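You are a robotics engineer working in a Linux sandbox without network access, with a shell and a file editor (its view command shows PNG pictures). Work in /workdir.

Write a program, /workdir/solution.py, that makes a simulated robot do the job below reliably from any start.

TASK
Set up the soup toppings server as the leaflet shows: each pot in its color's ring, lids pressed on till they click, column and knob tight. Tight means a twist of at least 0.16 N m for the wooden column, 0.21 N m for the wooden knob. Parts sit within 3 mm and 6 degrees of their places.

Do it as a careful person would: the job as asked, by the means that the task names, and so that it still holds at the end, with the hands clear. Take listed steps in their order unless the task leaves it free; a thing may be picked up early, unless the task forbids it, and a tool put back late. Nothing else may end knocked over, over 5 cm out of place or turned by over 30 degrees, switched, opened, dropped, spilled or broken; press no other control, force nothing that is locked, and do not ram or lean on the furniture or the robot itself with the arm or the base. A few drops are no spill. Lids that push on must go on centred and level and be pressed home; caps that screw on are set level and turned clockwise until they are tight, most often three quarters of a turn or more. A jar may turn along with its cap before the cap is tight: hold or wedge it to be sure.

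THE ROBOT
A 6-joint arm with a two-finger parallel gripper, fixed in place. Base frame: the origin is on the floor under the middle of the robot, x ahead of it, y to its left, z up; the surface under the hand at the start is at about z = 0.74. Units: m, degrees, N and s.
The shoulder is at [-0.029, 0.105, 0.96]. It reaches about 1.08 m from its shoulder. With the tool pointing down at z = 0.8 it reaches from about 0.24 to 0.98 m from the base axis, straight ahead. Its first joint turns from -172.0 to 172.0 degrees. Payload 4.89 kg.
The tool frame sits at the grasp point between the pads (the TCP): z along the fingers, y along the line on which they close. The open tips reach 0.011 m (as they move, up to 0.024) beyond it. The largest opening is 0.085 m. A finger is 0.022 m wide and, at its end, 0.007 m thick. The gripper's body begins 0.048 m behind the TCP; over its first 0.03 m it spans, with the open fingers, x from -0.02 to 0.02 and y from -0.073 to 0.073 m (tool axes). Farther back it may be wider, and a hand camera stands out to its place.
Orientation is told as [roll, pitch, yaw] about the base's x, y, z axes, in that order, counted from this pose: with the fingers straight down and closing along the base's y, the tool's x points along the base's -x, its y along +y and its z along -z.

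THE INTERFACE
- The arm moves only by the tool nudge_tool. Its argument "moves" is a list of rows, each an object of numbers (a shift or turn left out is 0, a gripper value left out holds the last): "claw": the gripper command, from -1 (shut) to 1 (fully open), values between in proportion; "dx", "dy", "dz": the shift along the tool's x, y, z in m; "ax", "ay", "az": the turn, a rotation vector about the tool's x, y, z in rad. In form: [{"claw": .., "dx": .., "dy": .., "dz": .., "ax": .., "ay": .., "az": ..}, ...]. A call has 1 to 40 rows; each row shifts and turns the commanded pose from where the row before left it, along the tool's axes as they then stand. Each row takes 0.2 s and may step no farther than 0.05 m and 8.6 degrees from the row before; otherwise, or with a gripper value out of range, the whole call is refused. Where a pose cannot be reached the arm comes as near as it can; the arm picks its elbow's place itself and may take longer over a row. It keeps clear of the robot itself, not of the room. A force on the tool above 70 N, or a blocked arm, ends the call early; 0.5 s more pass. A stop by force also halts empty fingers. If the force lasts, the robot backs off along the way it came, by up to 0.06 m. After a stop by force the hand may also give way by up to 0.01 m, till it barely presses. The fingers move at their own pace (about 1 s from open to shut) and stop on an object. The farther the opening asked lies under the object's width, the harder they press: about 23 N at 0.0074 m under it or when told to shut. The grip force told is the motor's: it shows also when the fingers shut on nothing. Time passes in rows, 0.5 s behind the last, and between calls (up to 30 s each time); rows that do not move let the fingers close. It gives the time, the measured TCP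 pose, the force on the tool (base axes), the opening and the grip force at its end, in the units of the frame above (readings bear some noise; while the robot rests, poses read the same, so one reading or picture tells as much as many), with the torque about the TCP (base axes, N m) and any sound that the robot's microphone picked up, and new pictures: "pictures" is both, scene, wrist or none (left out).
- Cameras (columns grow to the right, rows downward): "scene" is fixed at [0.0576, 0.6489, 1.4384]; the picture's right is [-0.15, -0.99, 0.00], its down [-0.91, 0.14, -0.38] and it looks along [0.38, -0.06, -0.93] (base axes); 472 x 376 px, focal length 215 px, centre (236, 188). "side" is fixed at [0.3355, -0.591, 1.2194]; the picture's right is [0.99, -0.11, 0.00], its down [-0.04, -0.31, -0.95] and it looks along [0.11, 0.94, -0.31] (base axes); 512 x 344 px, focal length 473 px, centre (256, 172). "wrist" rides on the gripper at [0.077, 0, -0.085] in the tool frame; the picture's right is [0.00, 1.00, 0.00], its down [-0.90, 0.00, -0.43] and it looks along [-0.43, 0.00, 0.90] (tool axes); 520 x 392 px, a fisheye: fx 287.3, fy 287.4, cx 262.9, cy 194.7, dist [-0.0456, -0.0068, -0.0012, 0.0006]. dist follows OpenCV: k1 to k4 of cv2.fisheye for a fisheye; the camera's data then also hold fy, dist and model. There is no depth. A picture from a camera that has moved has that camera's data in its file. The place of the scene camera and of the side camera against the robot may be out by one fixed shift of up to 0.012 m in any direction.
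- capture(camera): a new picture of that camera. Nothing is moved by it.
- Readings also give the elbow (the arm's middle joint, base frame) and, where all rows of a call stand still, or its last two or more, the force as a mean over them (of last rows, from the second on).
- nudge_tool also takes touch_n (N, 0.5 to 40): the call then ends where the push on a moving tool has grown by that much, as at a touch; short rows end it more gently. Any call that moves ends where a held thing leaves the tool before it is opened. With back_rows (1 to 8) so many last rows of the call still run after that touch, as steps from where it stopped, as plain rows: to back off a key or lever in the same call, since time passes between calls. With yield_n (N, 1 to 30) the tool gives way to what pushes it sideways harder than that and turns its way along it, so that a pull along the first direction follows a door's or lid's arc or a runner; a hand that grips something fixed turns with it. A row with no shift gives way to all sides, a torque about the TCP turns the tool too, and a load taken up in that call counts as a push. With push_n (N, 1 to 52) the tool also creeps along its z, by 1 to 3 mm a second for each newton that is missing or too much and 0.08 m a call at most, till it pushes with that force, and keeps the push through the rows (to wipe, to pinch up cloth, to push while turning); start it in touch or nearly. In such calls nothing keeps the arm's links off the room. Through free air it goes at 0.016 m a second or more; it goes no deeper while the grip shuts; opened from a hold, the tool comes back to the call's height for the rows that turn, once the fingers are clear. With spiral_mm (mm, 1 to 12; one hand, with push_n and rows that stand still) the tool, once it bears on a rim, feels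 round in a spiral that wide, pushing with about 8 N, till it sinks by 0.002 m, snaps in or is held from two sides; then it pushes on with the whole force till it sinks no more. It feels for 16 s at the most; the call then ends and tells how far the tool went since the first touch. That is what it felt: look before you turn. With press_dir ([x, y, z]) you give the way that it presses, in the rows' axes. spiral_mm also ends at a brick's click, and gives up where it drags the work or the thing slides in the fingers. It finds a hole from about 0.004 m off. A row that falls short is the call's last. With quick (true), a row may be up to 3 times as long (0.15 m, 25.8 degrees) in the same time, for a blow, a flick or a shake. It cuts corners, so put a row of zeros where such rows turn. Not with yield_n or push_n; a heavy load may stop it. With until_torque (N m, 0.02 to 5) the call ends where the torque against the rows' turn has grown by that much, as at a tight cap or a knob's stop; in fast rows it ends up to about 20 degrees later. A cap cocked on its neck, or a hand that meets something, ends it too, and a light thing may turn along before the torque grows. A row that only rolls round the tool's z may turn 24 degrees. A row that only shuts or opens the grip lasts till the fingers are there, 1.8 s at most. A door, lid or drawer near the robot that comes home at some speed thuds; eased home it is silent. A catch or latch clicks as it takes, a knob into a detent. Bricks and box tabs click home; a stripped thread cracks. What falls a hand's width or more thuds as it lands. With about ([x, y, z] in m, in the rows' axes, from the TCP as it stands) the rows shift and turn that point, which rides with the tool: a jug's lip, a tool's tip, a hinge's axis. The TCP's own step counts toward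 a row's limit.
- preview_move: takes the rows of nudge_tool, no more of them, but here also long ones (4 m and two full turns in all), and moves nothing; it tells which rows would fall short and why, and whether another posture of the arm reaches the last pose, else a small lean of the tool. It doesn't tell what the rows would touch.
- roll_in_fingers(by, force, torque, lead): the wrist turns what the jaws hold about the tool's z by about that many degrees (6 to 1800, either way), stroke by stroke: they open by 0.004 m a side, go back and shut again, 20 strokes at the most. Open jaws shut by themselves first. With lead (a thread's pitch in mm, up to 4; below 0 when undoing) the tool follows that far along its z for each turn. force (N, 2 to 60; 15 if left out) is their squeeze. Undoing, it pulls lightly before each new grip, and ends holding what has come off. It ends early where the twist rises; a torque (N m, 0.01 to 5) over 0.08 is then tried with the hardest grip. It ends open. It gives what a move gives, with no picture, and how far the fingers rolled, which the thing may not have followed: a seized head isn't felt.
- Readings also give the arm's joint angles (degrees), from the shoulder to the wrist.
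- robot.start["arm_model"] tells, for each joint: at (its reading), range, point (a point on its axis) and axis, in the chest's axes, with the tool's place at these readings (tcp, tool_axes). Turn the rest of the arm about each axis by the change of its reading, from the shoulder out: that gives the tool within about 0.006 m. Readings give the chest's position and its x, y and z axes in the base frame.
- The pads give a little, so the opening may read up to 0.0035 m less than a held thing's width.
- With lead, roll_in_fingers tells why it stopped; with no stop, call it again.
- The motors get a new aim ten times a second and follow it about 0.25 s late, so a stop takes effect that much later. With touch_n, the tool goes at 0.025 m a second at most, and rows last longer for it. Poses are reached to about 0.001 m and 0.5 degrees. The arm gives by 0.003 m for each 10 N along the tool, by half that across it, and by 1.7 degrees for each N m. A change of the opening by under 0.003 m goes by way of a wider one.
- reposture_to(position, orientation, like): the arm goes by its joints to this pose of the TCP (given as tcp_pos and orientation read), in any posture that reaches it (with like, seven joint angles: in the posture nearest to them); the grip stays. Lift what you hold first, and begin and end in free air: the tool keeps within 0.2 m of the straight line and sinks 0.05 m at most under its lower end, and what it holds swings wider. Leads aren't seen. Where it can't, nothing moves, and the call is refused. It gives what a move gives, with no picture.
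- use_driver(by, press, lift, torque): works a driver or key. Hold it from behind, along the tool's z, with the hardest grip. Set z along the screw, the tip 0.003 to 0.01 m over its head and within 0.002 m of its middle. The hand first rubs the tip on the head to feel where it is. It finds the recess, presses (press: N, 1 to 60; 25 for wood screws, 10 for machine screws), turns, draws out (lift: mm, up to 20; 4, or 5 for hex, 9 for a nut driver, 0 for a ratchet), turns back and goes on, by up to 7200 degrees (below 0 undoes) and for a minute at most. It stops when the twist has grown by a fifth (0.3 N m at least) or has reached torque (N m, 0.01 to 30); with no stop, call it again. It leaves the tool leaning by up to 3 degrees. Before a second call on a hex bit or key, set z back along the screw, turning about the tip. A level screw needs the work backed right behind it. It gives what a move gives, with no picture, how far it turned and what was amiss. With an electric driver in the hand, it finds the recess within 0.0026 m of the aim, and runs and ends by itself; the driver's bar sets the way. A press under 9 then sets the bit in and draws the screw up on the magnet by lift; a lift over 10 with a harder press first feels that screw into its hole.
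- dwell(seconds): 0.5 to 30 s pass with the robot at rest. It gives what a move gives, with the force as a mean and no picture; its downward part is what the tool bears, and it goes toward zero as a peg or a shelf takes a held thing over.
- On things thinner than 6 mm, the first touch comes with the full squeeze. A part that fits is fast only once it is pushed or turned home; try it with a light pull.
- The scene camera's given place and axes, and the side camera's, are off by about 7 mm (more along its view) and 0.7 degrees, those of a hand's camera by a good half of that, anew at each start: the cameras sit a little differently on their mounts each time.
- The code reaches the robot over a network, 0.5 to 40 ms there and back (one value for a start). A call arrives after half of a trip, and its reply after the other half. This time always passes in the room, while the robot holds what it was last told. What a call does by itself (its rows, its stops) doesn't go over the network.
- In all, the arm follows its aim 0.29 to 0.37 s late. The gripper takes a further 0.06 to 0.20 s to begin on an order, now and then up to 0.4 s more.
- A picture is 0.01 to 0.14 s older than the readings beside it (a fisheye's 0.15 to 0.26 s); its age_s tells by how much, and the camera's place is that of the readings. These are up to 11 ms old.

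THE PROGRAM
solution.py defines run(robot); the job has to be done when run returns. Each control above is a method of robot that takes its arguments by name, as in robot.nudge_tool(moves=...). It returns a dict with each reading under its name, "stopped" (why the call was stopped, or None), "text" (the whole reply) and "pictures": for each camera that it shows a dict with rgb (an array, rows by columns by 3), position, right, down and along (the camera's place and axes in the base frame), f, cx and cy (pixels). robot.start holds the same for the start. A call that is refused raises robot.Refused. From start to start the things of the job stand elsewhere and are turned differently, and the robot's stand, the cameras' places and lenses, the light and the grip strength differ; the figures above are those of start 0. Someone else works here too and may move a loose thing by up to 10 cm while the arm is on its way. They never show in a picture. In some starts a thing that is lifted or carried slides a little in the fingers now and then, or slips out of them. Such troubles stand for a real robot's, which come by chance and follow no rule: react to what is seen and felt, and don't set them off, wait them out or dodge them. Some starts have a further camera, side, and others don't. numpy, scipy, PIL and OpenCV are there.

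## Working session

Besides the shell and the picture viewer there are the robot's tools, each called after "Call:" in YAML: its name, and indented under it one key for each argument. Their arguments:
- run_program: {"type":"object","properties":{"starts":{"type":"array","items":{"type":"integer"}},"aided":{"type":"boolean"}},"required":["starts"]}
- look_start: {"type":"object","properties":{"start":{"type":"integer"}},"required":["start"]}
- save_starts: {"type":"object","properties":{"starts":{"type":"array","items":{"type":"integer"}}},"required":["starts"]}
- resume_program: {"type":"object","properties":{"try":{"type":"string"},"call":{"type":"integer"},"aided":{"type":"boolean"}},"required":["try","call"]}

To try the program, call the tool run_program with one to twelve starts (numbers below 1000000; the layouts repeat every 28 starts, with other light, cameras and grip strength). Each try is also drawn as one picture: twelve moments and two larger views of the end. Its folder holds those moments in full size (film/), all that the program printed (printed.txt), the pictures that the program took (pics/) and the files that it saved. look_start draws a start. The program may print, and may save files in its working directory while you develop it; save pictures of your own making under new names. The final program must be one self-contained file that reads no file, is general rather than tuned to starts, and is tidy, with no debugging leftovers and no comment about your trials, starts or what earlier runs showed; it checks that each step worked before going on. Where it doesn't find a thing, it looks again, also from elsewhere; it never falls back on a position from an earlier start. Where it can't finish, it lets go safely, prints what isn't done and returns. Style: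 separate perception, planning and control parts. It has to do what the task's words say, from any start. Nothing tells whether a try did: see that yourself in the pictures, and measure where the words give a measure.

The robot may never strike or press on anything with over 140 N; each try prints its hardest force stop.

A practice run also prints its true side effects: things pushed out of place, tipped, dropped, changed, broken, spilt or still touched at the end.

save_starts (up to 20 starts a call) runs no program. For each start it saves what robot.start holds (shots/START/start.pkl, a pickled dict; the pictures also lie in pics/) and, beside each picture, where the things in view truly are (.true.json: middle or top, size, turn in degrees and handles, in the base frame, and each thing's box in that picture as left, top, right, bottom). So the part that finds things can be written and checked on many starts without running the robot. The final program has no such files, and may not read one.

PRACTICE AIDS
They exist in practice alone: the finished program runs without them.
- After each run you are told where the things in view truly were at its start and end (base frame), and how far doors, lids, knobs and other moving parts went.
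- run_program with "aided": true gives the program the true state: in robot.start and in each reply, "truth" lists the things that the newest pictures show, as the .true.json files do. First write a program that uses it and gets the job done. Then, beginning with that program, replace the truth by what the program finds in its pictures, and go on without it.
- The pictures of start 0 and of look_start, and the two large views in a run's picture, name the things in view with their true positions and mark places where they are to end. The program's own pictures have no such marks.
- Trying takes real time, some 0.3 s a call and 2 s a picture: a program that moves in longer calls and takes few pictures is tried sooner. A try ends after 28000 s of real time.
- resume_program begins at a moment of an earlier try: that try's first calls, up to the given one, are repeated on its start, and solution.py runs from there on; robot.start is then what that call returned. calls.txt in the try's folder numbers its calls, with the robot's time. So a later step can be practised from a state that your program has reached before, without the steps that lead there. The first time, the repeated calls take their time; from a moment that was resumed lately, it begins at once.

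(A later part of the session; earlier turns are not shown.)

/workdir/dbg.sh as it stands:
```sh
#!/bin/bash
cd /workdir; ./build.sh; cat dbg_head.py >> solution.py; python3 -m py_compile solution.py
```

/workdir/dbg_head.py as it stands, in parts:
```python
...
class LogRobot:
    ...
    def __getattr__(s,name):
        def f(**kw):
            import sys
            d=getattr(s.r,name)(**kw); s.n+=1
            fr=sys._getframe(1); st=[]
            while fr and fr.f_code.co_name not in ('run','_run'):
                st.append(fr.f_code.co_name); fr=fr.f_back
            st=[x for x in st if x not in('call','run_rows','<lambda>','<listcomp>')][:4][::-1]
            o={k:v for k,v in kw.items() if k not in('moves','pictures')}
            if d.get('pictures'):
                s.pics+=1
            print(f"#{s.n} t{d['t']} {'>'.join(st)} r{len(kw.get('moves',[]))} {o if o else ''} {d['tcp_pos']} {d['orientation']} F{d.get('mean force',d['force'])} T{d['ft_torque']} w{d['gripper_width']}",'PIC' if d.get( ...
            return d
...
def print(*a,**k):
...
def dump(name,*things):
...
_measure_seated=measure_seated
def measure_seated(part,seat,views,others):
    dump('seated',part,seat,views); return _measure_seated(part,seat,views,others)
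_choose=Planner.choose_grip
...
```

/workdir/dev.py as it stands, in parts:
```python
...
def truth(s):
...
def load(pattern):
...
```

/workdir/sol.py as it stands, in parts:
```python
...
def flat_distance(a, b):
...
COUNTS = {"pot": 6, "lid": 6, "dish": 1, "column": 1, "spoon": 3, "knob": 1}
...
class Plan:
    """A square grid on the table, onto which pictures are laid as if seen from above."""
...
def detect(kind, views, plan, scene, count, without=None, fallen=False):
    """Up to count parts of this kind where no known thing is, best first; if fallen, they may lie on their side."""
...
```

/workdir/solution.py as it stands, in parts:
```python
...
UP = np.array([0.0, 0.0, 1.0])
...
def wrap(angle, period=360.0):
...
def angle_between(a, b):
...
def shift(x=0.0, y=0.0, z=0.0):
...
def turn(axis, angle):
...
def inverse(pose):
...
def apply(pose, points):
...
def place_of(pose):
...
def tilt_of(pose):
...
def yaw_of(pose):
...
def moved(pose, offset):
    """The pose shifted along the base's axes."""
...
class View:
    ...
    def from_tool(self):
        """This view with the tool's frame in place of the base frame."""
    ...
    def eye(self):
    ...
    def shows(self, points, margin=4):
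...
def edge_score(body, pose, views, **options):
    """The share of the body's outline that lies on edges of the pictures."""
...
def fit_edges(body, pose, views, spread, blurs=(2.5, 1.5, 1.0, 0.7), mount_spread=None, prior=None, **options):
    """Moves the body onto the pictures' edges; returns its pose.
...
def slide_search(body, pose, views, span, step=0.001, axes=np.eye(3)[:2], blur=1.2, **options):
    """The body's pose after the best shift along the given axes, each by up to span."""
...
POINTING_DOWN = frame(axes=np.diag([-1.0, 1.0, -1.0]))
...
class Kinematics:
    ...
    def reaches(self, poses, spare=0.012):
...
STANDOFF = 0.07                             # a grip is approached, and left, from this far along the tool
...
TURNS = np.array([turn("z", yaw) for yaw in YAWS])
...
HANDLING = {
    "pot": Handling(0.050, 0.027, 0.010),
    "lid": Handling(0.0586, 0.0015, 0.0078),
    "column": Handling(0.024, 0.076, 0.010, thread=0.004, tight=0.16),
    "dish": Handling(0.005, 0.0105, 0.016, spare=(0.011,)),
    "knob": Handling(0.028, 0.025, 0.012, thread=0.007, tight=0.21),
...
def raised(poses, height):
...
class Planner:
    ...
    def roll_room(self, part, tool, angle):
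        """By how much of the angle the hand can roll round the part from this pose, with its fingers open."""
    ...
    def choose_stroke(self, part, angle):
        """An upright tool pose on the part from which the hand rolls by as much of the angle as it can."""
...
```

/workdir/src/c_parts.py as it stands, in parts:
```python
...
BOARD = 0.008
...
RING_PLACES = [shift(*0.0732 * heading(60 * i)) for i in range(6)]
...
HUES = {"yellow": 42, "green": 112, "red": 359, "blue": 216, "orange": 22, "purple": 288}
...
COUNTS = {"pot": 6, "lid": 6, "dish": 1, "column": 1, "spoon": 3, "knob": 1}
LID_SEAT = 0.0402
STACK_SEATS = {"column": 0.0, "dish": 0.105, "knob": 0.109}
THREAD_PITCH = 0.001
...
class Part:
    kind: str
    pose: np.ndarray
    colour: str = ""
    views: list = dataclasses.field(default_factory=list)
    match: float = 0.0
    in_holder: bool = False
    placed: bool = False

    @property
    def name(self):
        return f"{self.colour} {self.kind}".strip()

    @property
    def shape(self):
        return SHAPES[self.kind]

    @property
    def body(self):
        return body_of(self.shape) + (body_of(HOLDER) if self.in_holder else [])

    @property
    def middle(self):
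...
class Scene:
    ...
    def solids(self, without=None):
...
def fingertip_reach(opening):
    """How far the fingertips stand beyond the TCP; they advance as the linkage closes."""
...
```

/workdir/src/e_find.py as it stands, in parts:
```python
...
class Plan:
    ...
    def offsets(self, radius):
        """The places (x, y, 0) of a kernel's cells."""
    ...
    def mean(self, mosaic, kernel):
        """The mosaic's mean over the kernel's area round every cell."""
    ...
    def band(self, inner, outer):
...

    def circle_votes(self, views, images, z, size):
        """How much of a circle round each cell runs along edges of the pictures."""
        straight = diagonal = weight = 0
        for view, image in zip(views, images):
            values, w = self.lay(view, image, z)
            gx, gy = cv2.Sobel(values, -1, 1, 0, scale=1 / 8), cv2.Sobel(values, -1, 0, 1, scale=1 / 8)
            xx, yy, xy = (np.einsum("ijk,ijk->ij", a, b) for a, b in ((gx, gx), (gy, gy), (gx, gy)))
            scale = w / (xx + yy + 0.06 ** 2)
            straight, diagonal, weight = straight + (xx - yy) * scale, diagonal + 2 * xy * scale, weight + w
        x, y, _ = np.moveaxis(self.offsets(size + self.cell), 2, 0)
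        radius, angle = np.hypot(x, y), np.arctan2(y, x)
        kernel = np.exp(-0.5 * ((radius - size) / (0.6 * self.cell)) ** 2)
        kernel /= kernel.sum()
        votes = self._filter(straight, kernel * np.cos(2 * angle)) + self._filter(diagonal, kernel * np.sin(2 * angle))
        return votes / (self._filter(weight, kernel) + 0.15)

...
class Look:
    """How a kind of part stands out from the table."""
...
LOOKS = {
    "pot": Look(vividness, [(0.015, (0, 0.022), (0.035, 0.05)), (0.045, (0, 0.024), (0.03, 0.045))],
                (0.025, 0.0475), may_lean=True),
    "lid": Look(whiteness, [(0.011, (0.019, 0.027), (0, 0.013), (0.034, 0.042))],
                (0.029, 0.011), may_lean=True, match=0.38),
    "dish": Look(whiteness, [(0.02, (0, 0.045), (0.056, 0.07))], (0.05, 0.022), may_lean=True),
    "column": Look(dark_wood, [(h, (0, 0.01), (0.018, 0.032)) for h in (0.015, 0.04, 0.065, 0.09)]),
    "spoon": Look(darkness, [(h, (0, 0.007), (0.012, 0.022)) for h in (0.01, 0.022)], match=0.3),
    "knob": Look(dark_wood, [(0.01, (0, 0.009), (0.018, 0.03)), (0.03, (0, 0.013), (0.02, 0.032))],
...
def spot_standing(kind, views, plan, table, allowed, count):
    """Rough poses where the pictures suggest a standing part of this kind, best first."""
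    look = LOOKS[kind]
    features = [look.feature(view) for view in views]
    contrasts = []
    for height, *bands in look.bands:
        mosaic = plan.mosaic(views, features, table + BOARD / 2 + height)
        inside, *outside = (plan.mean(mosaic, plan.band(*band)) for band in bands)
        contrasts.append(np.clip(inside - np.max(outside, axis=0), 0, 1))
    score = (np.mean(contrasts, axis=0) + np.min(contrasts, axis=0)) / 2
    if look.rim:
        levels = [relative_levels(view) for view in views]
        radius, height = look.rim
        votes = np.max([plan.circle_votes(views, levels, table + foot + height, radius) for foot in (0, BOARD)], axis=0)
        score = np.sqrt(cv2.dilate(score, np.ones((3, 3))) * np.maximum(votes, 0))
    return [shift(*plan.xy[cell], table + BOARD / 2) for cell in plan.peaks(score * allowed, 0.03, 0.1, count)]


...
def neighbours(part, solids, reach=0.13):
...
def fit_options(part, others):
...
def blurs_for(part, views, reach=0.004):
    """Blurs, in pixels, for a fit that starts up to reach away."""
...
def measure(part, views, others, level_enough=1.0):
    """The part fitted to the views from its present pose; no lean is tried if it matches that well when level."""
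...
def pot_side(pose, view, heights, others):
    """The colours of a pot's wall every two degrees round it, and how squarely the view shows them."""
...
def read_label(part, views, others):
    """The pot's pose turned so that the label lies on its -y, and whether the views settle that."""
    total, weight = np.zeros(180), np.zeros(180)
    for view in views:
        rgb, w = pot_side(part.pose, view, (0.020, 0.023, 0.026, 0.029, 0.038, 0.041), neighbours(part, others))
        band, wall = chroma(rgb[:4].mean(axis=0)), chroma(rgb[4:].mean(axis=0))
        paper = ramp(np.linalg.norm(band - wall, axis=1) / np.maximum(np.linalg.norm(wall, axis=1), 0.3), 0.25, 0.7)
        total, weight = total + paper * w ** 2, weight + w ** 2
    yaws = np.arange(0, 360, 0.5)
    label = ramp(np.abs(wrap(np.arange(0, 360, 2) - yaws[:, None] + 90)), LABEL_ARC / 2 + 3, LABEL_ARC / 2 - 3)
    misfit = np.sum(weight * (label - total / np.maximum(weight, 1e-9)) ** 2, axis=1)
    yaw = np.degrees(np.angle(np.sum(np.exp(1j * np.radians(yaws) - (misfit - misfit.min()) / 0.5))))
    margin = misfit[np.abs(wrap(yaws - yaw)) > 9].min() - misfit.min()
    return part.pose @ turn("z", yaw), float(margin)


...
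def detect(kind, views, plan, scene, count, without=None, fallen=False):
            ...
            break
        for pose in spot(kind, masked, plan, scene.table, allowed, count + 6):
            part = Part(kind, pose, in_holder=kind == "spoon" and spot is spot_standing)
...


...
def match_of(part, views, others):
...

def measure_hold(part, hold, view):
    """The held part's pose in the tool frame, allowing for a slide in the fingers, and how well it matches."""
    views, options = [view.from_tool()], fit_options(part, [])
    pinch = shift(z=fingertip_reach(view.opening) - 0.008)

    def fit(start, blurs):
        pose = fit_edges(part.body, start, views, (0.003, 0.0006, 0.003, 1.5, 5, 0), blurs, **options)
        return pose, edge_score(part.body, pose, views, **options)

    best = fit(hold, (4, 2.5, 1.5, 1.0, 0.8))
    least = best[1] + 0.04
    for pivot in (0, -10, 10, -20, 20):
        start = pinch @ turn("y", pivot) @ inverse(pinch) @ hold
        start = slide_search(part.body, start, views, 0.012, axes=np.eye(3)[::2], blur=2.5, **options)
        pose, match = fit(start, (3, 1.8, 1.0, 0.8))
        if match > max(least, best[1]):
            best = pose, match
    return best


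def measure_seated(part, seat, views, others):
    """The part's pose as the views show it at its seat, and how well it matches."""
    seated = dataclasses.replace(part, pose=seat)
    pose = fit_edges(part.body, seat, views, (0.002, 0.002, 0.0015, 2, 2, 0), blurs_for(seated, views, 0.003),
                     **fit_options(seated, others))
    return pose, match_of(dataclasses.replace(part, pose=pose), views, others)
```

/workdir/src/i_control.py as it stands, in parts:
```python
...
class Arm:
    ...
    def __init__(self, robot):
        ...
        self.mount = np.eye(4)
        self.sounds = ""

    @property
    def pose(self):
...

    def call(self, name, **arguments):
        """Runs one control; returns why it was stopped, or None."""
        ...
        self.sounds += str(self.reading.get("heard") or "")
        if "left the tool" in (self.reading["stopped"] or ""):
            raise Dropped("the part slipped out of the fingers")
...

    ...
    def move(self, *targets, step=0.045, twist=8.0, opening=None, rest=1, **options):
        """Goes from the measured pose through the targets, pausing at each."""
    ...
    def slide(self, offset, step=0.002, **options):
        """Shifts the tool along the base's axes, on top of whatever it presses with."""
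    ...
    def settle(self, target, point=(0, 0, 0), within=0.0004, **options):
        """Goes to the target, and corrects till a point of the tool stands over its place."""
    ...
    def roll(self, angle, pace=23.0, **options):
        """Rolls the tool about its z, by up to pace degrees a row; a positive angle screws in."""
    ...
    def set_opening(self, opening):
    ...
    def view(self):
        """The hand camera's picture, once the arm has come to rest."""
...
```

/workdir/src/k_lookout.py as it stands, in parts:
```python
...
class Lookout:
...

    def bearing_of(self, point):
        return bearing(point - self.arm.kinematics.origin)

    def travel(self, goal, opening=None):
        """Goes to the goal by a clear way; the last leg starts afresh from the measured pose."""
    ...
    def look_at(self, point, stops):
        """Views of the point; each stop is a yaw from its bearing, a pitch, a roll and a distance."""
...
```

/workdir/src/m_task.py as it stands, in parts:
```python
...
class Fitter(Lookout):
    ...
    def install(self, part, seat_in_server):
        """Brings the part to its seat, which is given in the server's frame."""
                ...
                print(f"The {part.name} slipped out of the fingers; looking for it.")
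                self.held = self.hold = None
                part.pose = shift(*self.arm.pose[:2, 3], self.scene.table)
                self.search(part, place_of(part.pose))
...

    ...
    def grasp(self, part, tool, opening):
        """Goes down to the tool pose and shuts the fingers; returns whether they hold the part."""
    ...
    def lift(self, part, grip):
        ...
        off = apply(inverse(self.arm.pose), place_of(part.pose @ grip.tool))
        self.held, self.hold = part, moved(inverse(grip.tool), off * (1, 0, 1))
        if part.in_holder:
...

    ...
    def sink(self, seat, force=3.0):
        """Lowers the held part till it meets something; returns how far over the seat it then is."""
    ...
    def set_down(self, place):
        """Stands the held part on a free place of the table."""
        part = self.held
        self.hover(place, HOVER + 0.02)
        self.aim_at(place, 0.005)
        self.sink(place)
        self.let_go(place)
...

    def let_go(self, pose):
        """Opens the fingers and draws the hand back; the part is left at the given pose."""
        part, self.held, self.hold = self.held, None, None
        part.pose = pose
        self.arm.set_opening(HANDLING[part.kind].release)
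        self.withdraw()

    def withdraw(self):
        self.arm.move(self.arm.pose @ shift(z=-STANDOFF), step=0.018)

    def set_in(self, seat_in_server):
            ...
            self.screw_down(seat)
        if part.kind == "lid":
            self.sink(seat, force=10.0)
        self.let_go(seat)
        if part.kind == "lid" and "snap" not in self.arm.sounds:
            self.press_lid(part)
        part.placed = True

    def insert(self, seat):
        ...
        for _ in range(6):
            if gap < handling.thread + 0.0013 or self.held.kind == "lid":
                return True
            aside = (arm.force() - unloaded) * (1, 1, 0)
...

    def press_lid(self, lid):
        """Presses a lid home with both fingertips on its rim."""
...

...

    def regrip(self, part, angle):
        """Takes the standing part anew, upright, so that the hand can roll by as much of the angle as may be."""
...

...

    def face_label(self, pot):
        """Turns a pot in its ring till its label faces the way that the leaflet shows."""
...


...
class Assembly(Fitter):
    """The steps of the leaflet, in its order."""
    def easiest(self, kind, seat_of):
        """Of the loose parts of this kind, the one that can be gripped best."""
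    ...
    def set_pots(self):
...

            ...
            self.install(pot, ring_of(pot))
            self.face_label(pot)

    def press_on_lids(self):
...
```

```bash
cd /workdir && python3 - <<'E'
import re
def sub(f,a,b,n=1):
    s=open(f).read(); assert s.count(a)>=1,(f,a); open(f,'w').write(s.replace(a,b) if n==0 else s.replace(a,b,n))
E_='src/e_find.py'
sub(E_,'''    def circle_votes(''','''    def quarters(self, inner, outer):
        x, y, _ = np.moveaxis(self.offsets(outer), 2, 0)
        return [self.band(inner, outer) & side for side in (x >= abs(y), -x >= abs(y), y >= abs(x), -y >= abs(x))]

    def circle_votes(''')
sub(E_,'''    for height, *bands in look.bands:
        mosaic = plan.mosaic(views, features, table + BOARD / 2 + height)
        inside, *outside = (plan.mean(mosaic, plan.band(*band)) for band in bands)
        contrasts.append(np.clip(inside - np.max(outside, axis=0), 0, 1))
''','''    for height, inside, *outside in look.bands:
        mosaic = plan.mosaic(views, features, table + BOARD / 2 + height)
        areas = [plan.band(*band) for band in outside] if look.rim else plan.quarters(*outside[0])
        around = np.max([plan.mean(mosaic, area) for area in areas], axis=0)
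        contrasts.append(np.clip(plan.mean(mosaic, plan.band(*inside)) - around, 0, 1))
''')
sub(E_,'"spoon": Look(darkness,','"spoon": Look(dark_wood,')
sub(E_,'allowed, count + 6)','allowed, count + 10)')
s=open(E_).read(); i=s.index('def measure_hold(')
s=s[:i]+'''def measure_hold(part, hold, view):
    """The held part's pose in the tool frame, allowing for a slide in the fingers, and how well it matches."""
    views, options = [view.from_tool()], fit_options(part, [])
    pinch = shift(z=fingertip_reach(view.opening) - 0.008)

    def fit(start, blurs):
        pose = fit_edges(part.body, start, views, (0.003, 0.0006, 0.003, 1.5, 5, 0), blurs, **options)
        return pose, edge_score(part.body, pose, views, **options)

    best = fit(hold, (4, 2.5, 1.5, 1.0, 0.8))
    least = best[1] + 0.04
    for pivot in (0, -10, 10, -20, 20):
        start = pinch @ turn("y", pivot) @ inverse(pinch) @ hold
        start = slide_search(part.body, start, views, 0.018, axes=np.eye(3)[::2], blur=2.5, **options)
        pose, match = fit(start, (3, 1.8, 1.0, 0.8))
        if match > max(least, best[1]):
            best = pose, match
    pose, match = best
    offset = apply(pose @ inverse(hold), place_of(pinch)) - place_of(pinch)
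    if np.linalg.norm(offset) < 0.004 and angle_between(pose[:3, 2], hold[:3, 2]) < 4:
        pose = moved(hold, 0.4 * offset * (1, 0, 1))    # this little is mostly the error of a single view
    return pose, match


def measure_seated(part, seat, views, others, rise=0.002):
    """The part's pose as the views show it at its seat, and how well it matches; only a spoon can lean there."""
    seated, lean = dataclasses.replace(part, pose=seat), 3.0 * (part.kind == "spoon")
    pose = fit_edges(part.body, seat, views, (0.002, 0.002, rise, lean, lean, 0), blurs_for(seated, views, 0.003),
                     **fit_options(seated, others))
    return pose, match_of(dataclasses.replace(part, pose=pose), views, others)
'''
open(E_,'w').write(s)
sub(E_,'''        rgb, w = pot_side(part.pose, view, (0.020, 0.023, 0.026, 0.029, 0.038, 0.041), neighbours(part, others))
''','''        pose = fit_edges(part.body, part.pose, [view], (0.001, 0.001, 0, 0, 0, 0), (1.5, 0.8), **fit_options(part, others))
        rgb, w = pot_side(pose, view, (0.020, 0.023, 0.026, 0.029, 0.038, 0.041), neighbours(part, others))
''')
C='src/i_control.py'
sub(C,'''        self.sounds = ""
''','''        self.sounds = ""
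        self.carrying = False
''')
sub(C,'if "left the tool" in (self.reading["stopped"] or ""):','if self.carrying and "left the tool" in (self.reading["stopped"] or ""):')
K='src/k_lookout.py'
sub(K,'''    def bearing_of(''','''    def note_hold(self, part=None, hold=None):
        self.held, self.hold, self.arm.carrying = part, hold, part is not None

    def bearing_of(''')
T='src/m_task.py'
sub(T,'''                self.held = self.hold = None
''','''                self.note_hold()
''')
sub(T,'self.held, self.hold = part, moved(inverse(grip.tool), off * (1, 0, 1))','self.note_hold(part, moved(inverse(grip.tool), off * (1, 0, 1)))')
sub(T,'''        part, self.held, self.hold = self.held, None, None
        part.pose = pose
''','''        part = self.held
        part.pose = pose
        self.note_hold()
''')
sub(T,'''        self.arm.move(self.arm.pose @ shift(z=-STANDOFF), step=0.018)
''','''        clear = self.arm.pose @ shift(z=-STANDOFF)
        if self.arm.move(clear, step=0.018):
            self.arm.move(clear, step=0.018)
''')
sub(T,'''        if part.kind == "lid":
            self.sink(seat, force=10.0)
        self.let_go(seat)
        if part.kind == "lid" and "snap" not in self.arm.sounds:
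            self.press_lid(part)
''','''        if part.kind == "lid" and not self.arm.snapped:
            self.sink(seat, force=12.0)
        self.let_go(seat)
        if part.kind == "lid":
            self.press_home(part)
''')
sub(T,'''            if gap < handling.thread + 0.0013 or self.held.kind == "lid":
''','''            if gap < handling.thread + 0.0013 or arm.snapped:
''')
sub(C,'''    def call(self''','''    @property
    def snapped(self):
        """Whether a lid has clicked since the sounds were last cleared."""
        return "snap" in self.sounds

    def call(self''')
s=open(T).read(); i=s.index('    def press_lid('); j=s.index('    def regrip(')
s=s[:i]+'''    def press_home(self, lid):
        """Unless the lid has clicked, presses it with both fingertips on its rim till it does."""
        arm, opening = self.arm, 0.04
        tips = shift(z=lid.shape.height) @ POINTING_DOWN @ shift(z=-fingertip_reach(opening))
        tools = [tool for tool in lid.pose @ TURNS @ tips if arm.kinematics.reaches(raised(tool, 0.03))]
        nearest = sorted(tools, key=lambda tool: abs(arm.kinematics.roll(tool) - arm.kinematics.roll(arm.pose)))
        for tool, force in zip(nearest[::12], (25, 32, 38)):
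            if arm.snapped:
                return
            self.travel(raised(tool, 0.03), opening)
            arm.settle(raised(tool, 0.011), within=0.001)
            arm.slide(-(0.015 + 0.0004 * force) * UP, touch_n=force)
            self.withdraw()
        if not arm.snapped:
            print("A lid was pressed hard but no click was heard.")

    def check_seated(self, part):
        """Whether pictures show the part on its seat; if not, its pose is the measured one."""
        seat, others = part.pose, self.scene.solids(part)
        part.views = [self.arm.view()]
        for stops in ([(40, -10, 0, 0.24)], [(-40, -10, 0, 0.24)], []):
            pose, match = measure_seated(part, seat, part.views, others)
            off = apply(pose, part.shape.height / 2 * UP) - part.middle
            print("SEATED", part.name, np.round(off * 1000, 1), round(tilt_of(pose), 1), round(match, 2))
            if match > LOOKS[part.kind].match and np.hypot(*off[:2]) < 0.0028 and off[2] < 0.0018 and tilt_of(pose) < 4:
                return True
            part.views += self.look_at(part.middle, stops)
        part.pose, part.placed = measure(part, part.views, others).pose, False
        return False

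'''+s[j:]
i=s.index('    def face_label('); j=s.index('# =====',i)
s=s[:i]+'''    def read_seated_pot(self, pot, ring):
        """Measures where the pot stands in its ring; returns by how much its label is turned from the leaflet's way."""
        seat, others = self.scene.server @ ring, self.scene.solids(pot)
        ahead = yaw_of(seat) + 90 - self.bearing_of(pot.middle)
        for asides in ((-55, 55), (180,), (0,)):
            yaws = sorted((wrap(ahead + aside) for aside in asides), key=abs)
            pot.views += self.look_at(pot.middle, [(yaw, -15, 0, 0.2) for yaw in yaws])
            pose, _ = measure_seated(pot, seat, pot.views, others, rise=0.0)
            offset = place_of(pose) - place_of(seat)
            pot.pose = moved(seat, offset * min(0.7, RING_PLAY / (np.linalg.norm(offset) + 1e-9)))
            pose, margin = read_label(pot, pot.views, others)
            if margin > 3:
                break
        print("LABEL", pot.name, round(wrap(yaw_of(pose) - yaw_of(seat)), 1), round(margin, 1), len(pot.views), np.round(offset * 1000, 1))
        return wrap(yaw_of(pose) - yaw_of(seat)) if margin > 1 else 0.0

    def face_label(self, pot, ring):
        """Turns a pot in its ring till its label faces the way that the leaflet shows."""
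        for _ in range(4):
            error = self.read_seated_pot(pot, ring)
            if abs(error) < 3.5:
                return
            tool = self.planner.choose_stroke(pot, error)
            if self.grasp(pot, tool, HANDLING["pot"].width + 0.01):
                self.arm.roll(self.planner.roll_room(pot, tool, error), pace=10)
                self.arm.set_opening(HANDLING["pot"].release)
                self.withdraw()
            if not self.check_seated(pot):
                self.install(pot, ring)


'''+s[j:]
s=s.replace('self.face_label(pot)\n','self.face_label(pot, ring_of(pot))\n')
open(T,'w').write(s)
sub('src/c_parts.py','LID_SEAT = 0.0402\n','RING_PLAY = 0.001\nLID_SEAT = 0.0402\n')
D='dbg_head.py'
sub(D,'''print(f"#{s.n} t{d['t']} ''','''print(f"#{s.n} t{d['t']} W{time.time()-s.t0:.0f} ''')
sub(D,'''def measure_seated(part,seat,views,others):
    dump('seated',part,seat,views); return _measure_seated(part,seat,views,others)''','''def measure_seated(part,seat,views,others,**k):
    dump('seated',part,seat,views); return _measure_seated(part,seat,views,others,**k)''')
E
cat > variant.py <<'E'
import os
def _steps(self):
    here=np.round(self.arm.robot.start['tcp_pos'],3); builtins.print('cwd',os.getcwd())
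    v=VARIANT.get(STARTS[np.argmin(np.linalg.norm(HOMES-here,axis=1))],'C')
    def few_pots():
        def ring_of(pot): return RING_PLACES[list(HUES).index(pot.colour)]
        for _ in range(2):
            pot=self.easiest('pot',ring_of); self.install(pot,ring_of(pot)); self.face_label(pot,ring_of(pot))
            seat=inverse(self.scene.server)@raised(pot.pose,LID_SEAT)
            self.install(self.easiest('lid',lambda _:seat),seat)
    all=_all_steps(self)
    return dict(A=[all[0],('few',few_pots)],B=[all[0]]+all[3:6],C=[all[0],all[6]])[v]
_all_steps=Assembly.steps
Assembly.steps=_steps
E
cat > var.sh <<'E'
#!/bin/bash
# usage: var.sh "{0:'A',...}"
cd /workdir; ./dbg.sh
python3 - "$1" >> solution.py <<'P'
import sys,pickle
V=eval(sys.argv[1]); print('VARIANT=',V); print('STARTS=',list(V))
print('HOMES=np.array(',[[round(float(x),4) for x in pickle.load(open(f'shots/{s}/start.pkl','rb'))['tcp_pos']] for s in V],')')
P
cat variant.py >> solution.py; python3 -m py_compile solution.py
E
chmod +x var.sh; ./var.sh "{1:'A',4:'A',5:'A',6:'A',7:'B',8:'B',9:'B',2:'B',21:'B',10:'C',11:'C',12:'C'}"; tail -18 solution.py | head -4
```

```text
    builtins.print(f'calls {ROBOT.n} pics {ROBOT.pics} cpu {time.process_time():.0f} wall {time.time()-ROBOT.t0:.0f}')
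VARIANT= {1: 'A', 4: 'A', 5: 'A', 6: 'A', 7: 'B', 8: 'B', 9: 'B', 2: 'B', 21: 'B', 10: 'C', 11: 'C', 12: 'C'}
STARTS= [1, 4, 5, 6, 7, 8, 9, 2, 21, 10, 11, 12]
HOMES=np.array( [[0.5323, 0.1755, 1.0781], [0.5227, 0.2011, 1.0087], [0.5514, 0.0994, 1.0534], [0.3884, 0.3448, 0.9912], [0.3147, 0.3708, 1.0211], [0.5524, 0.1279, 1.0199], [0.3912, 0.4909, 0.9889], [0.5322, 0.1757, 1.0297], [0.3824, 0.2168, 1.0663], [0.4983, 0.2567, 0.9925], [0.5255, 0.1949, 0.9932], [0.2235, 0.6, 1.013]] )
```

```bash
cd /workdir && cat > t_det.py <<'E'
from dev import *
import os,time
for f in eval(os.environ['F']):
    views,sc,_=load(f'runs/{f}/d*_detect_pot.pkl'); s=int(f.split('start')[1]); T=truth(s)
    plan=Plan(place_of(sc.server),0.72); line=f; t0=time.time()
    for kind,n in COUNTS.items():
        found=detect(kind,views,plan,sc,n,fallen=kind=='knob'); sc.parts+=found; line+=f' {kind}:'
        for p in found:
            t=min(T,key=lambda t:flat_distance(t['centre'],p.middle));d=np.linalg.norm(t['centre']-p.middle)
            line+=f" {p.match*100:.0f}"+('?' if d>0.004 and kind not in('knob','column') else '')
    print(line,f'{time.time()-t0:.0f}s')
E
F="['014_start0','014_start3']" python3 - < t_det.py; python3 - <<'E'
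from dev import *
for f in ['runs/014_start0/d0226_hold.pkl','runs/014_start3/d0126_hold.pkl','runs/014_start0/d0295_hold.pkl']:
    part,hold,view=load(f); h,m=measure_hold(part,hold,view); print(np.round((place_of(h)-place_of(hold))*1000,1),m)
part,seat,views=load('runs/014_start3/d0138_seated.pkl'); print(measure_seated(part,seat,views,[],rise=0)[1], read_label(part,views,[])[1])
E
```

```text
014_start0 pot: 58 57 57 57 56 52 lid: 78 78? 75 74 72 52 dish: 46 column: 62 spoon: 59 54 47 knob: 56 23s
014_start3 pot: 57 49 49 48 44 42 lid: 72? 72 71 70 67 46 dish: 35 column: 58 spoon: 46 42 39 knob: 48 26s
[-0.6  0.   0.7] 0.6539120593149056
[-1.9 -0.5 15.7] 0.48860139627135357
[-0.8  0.   0.8] 0.573680284825575
0.44666442351809366 6.7333682344668855
```

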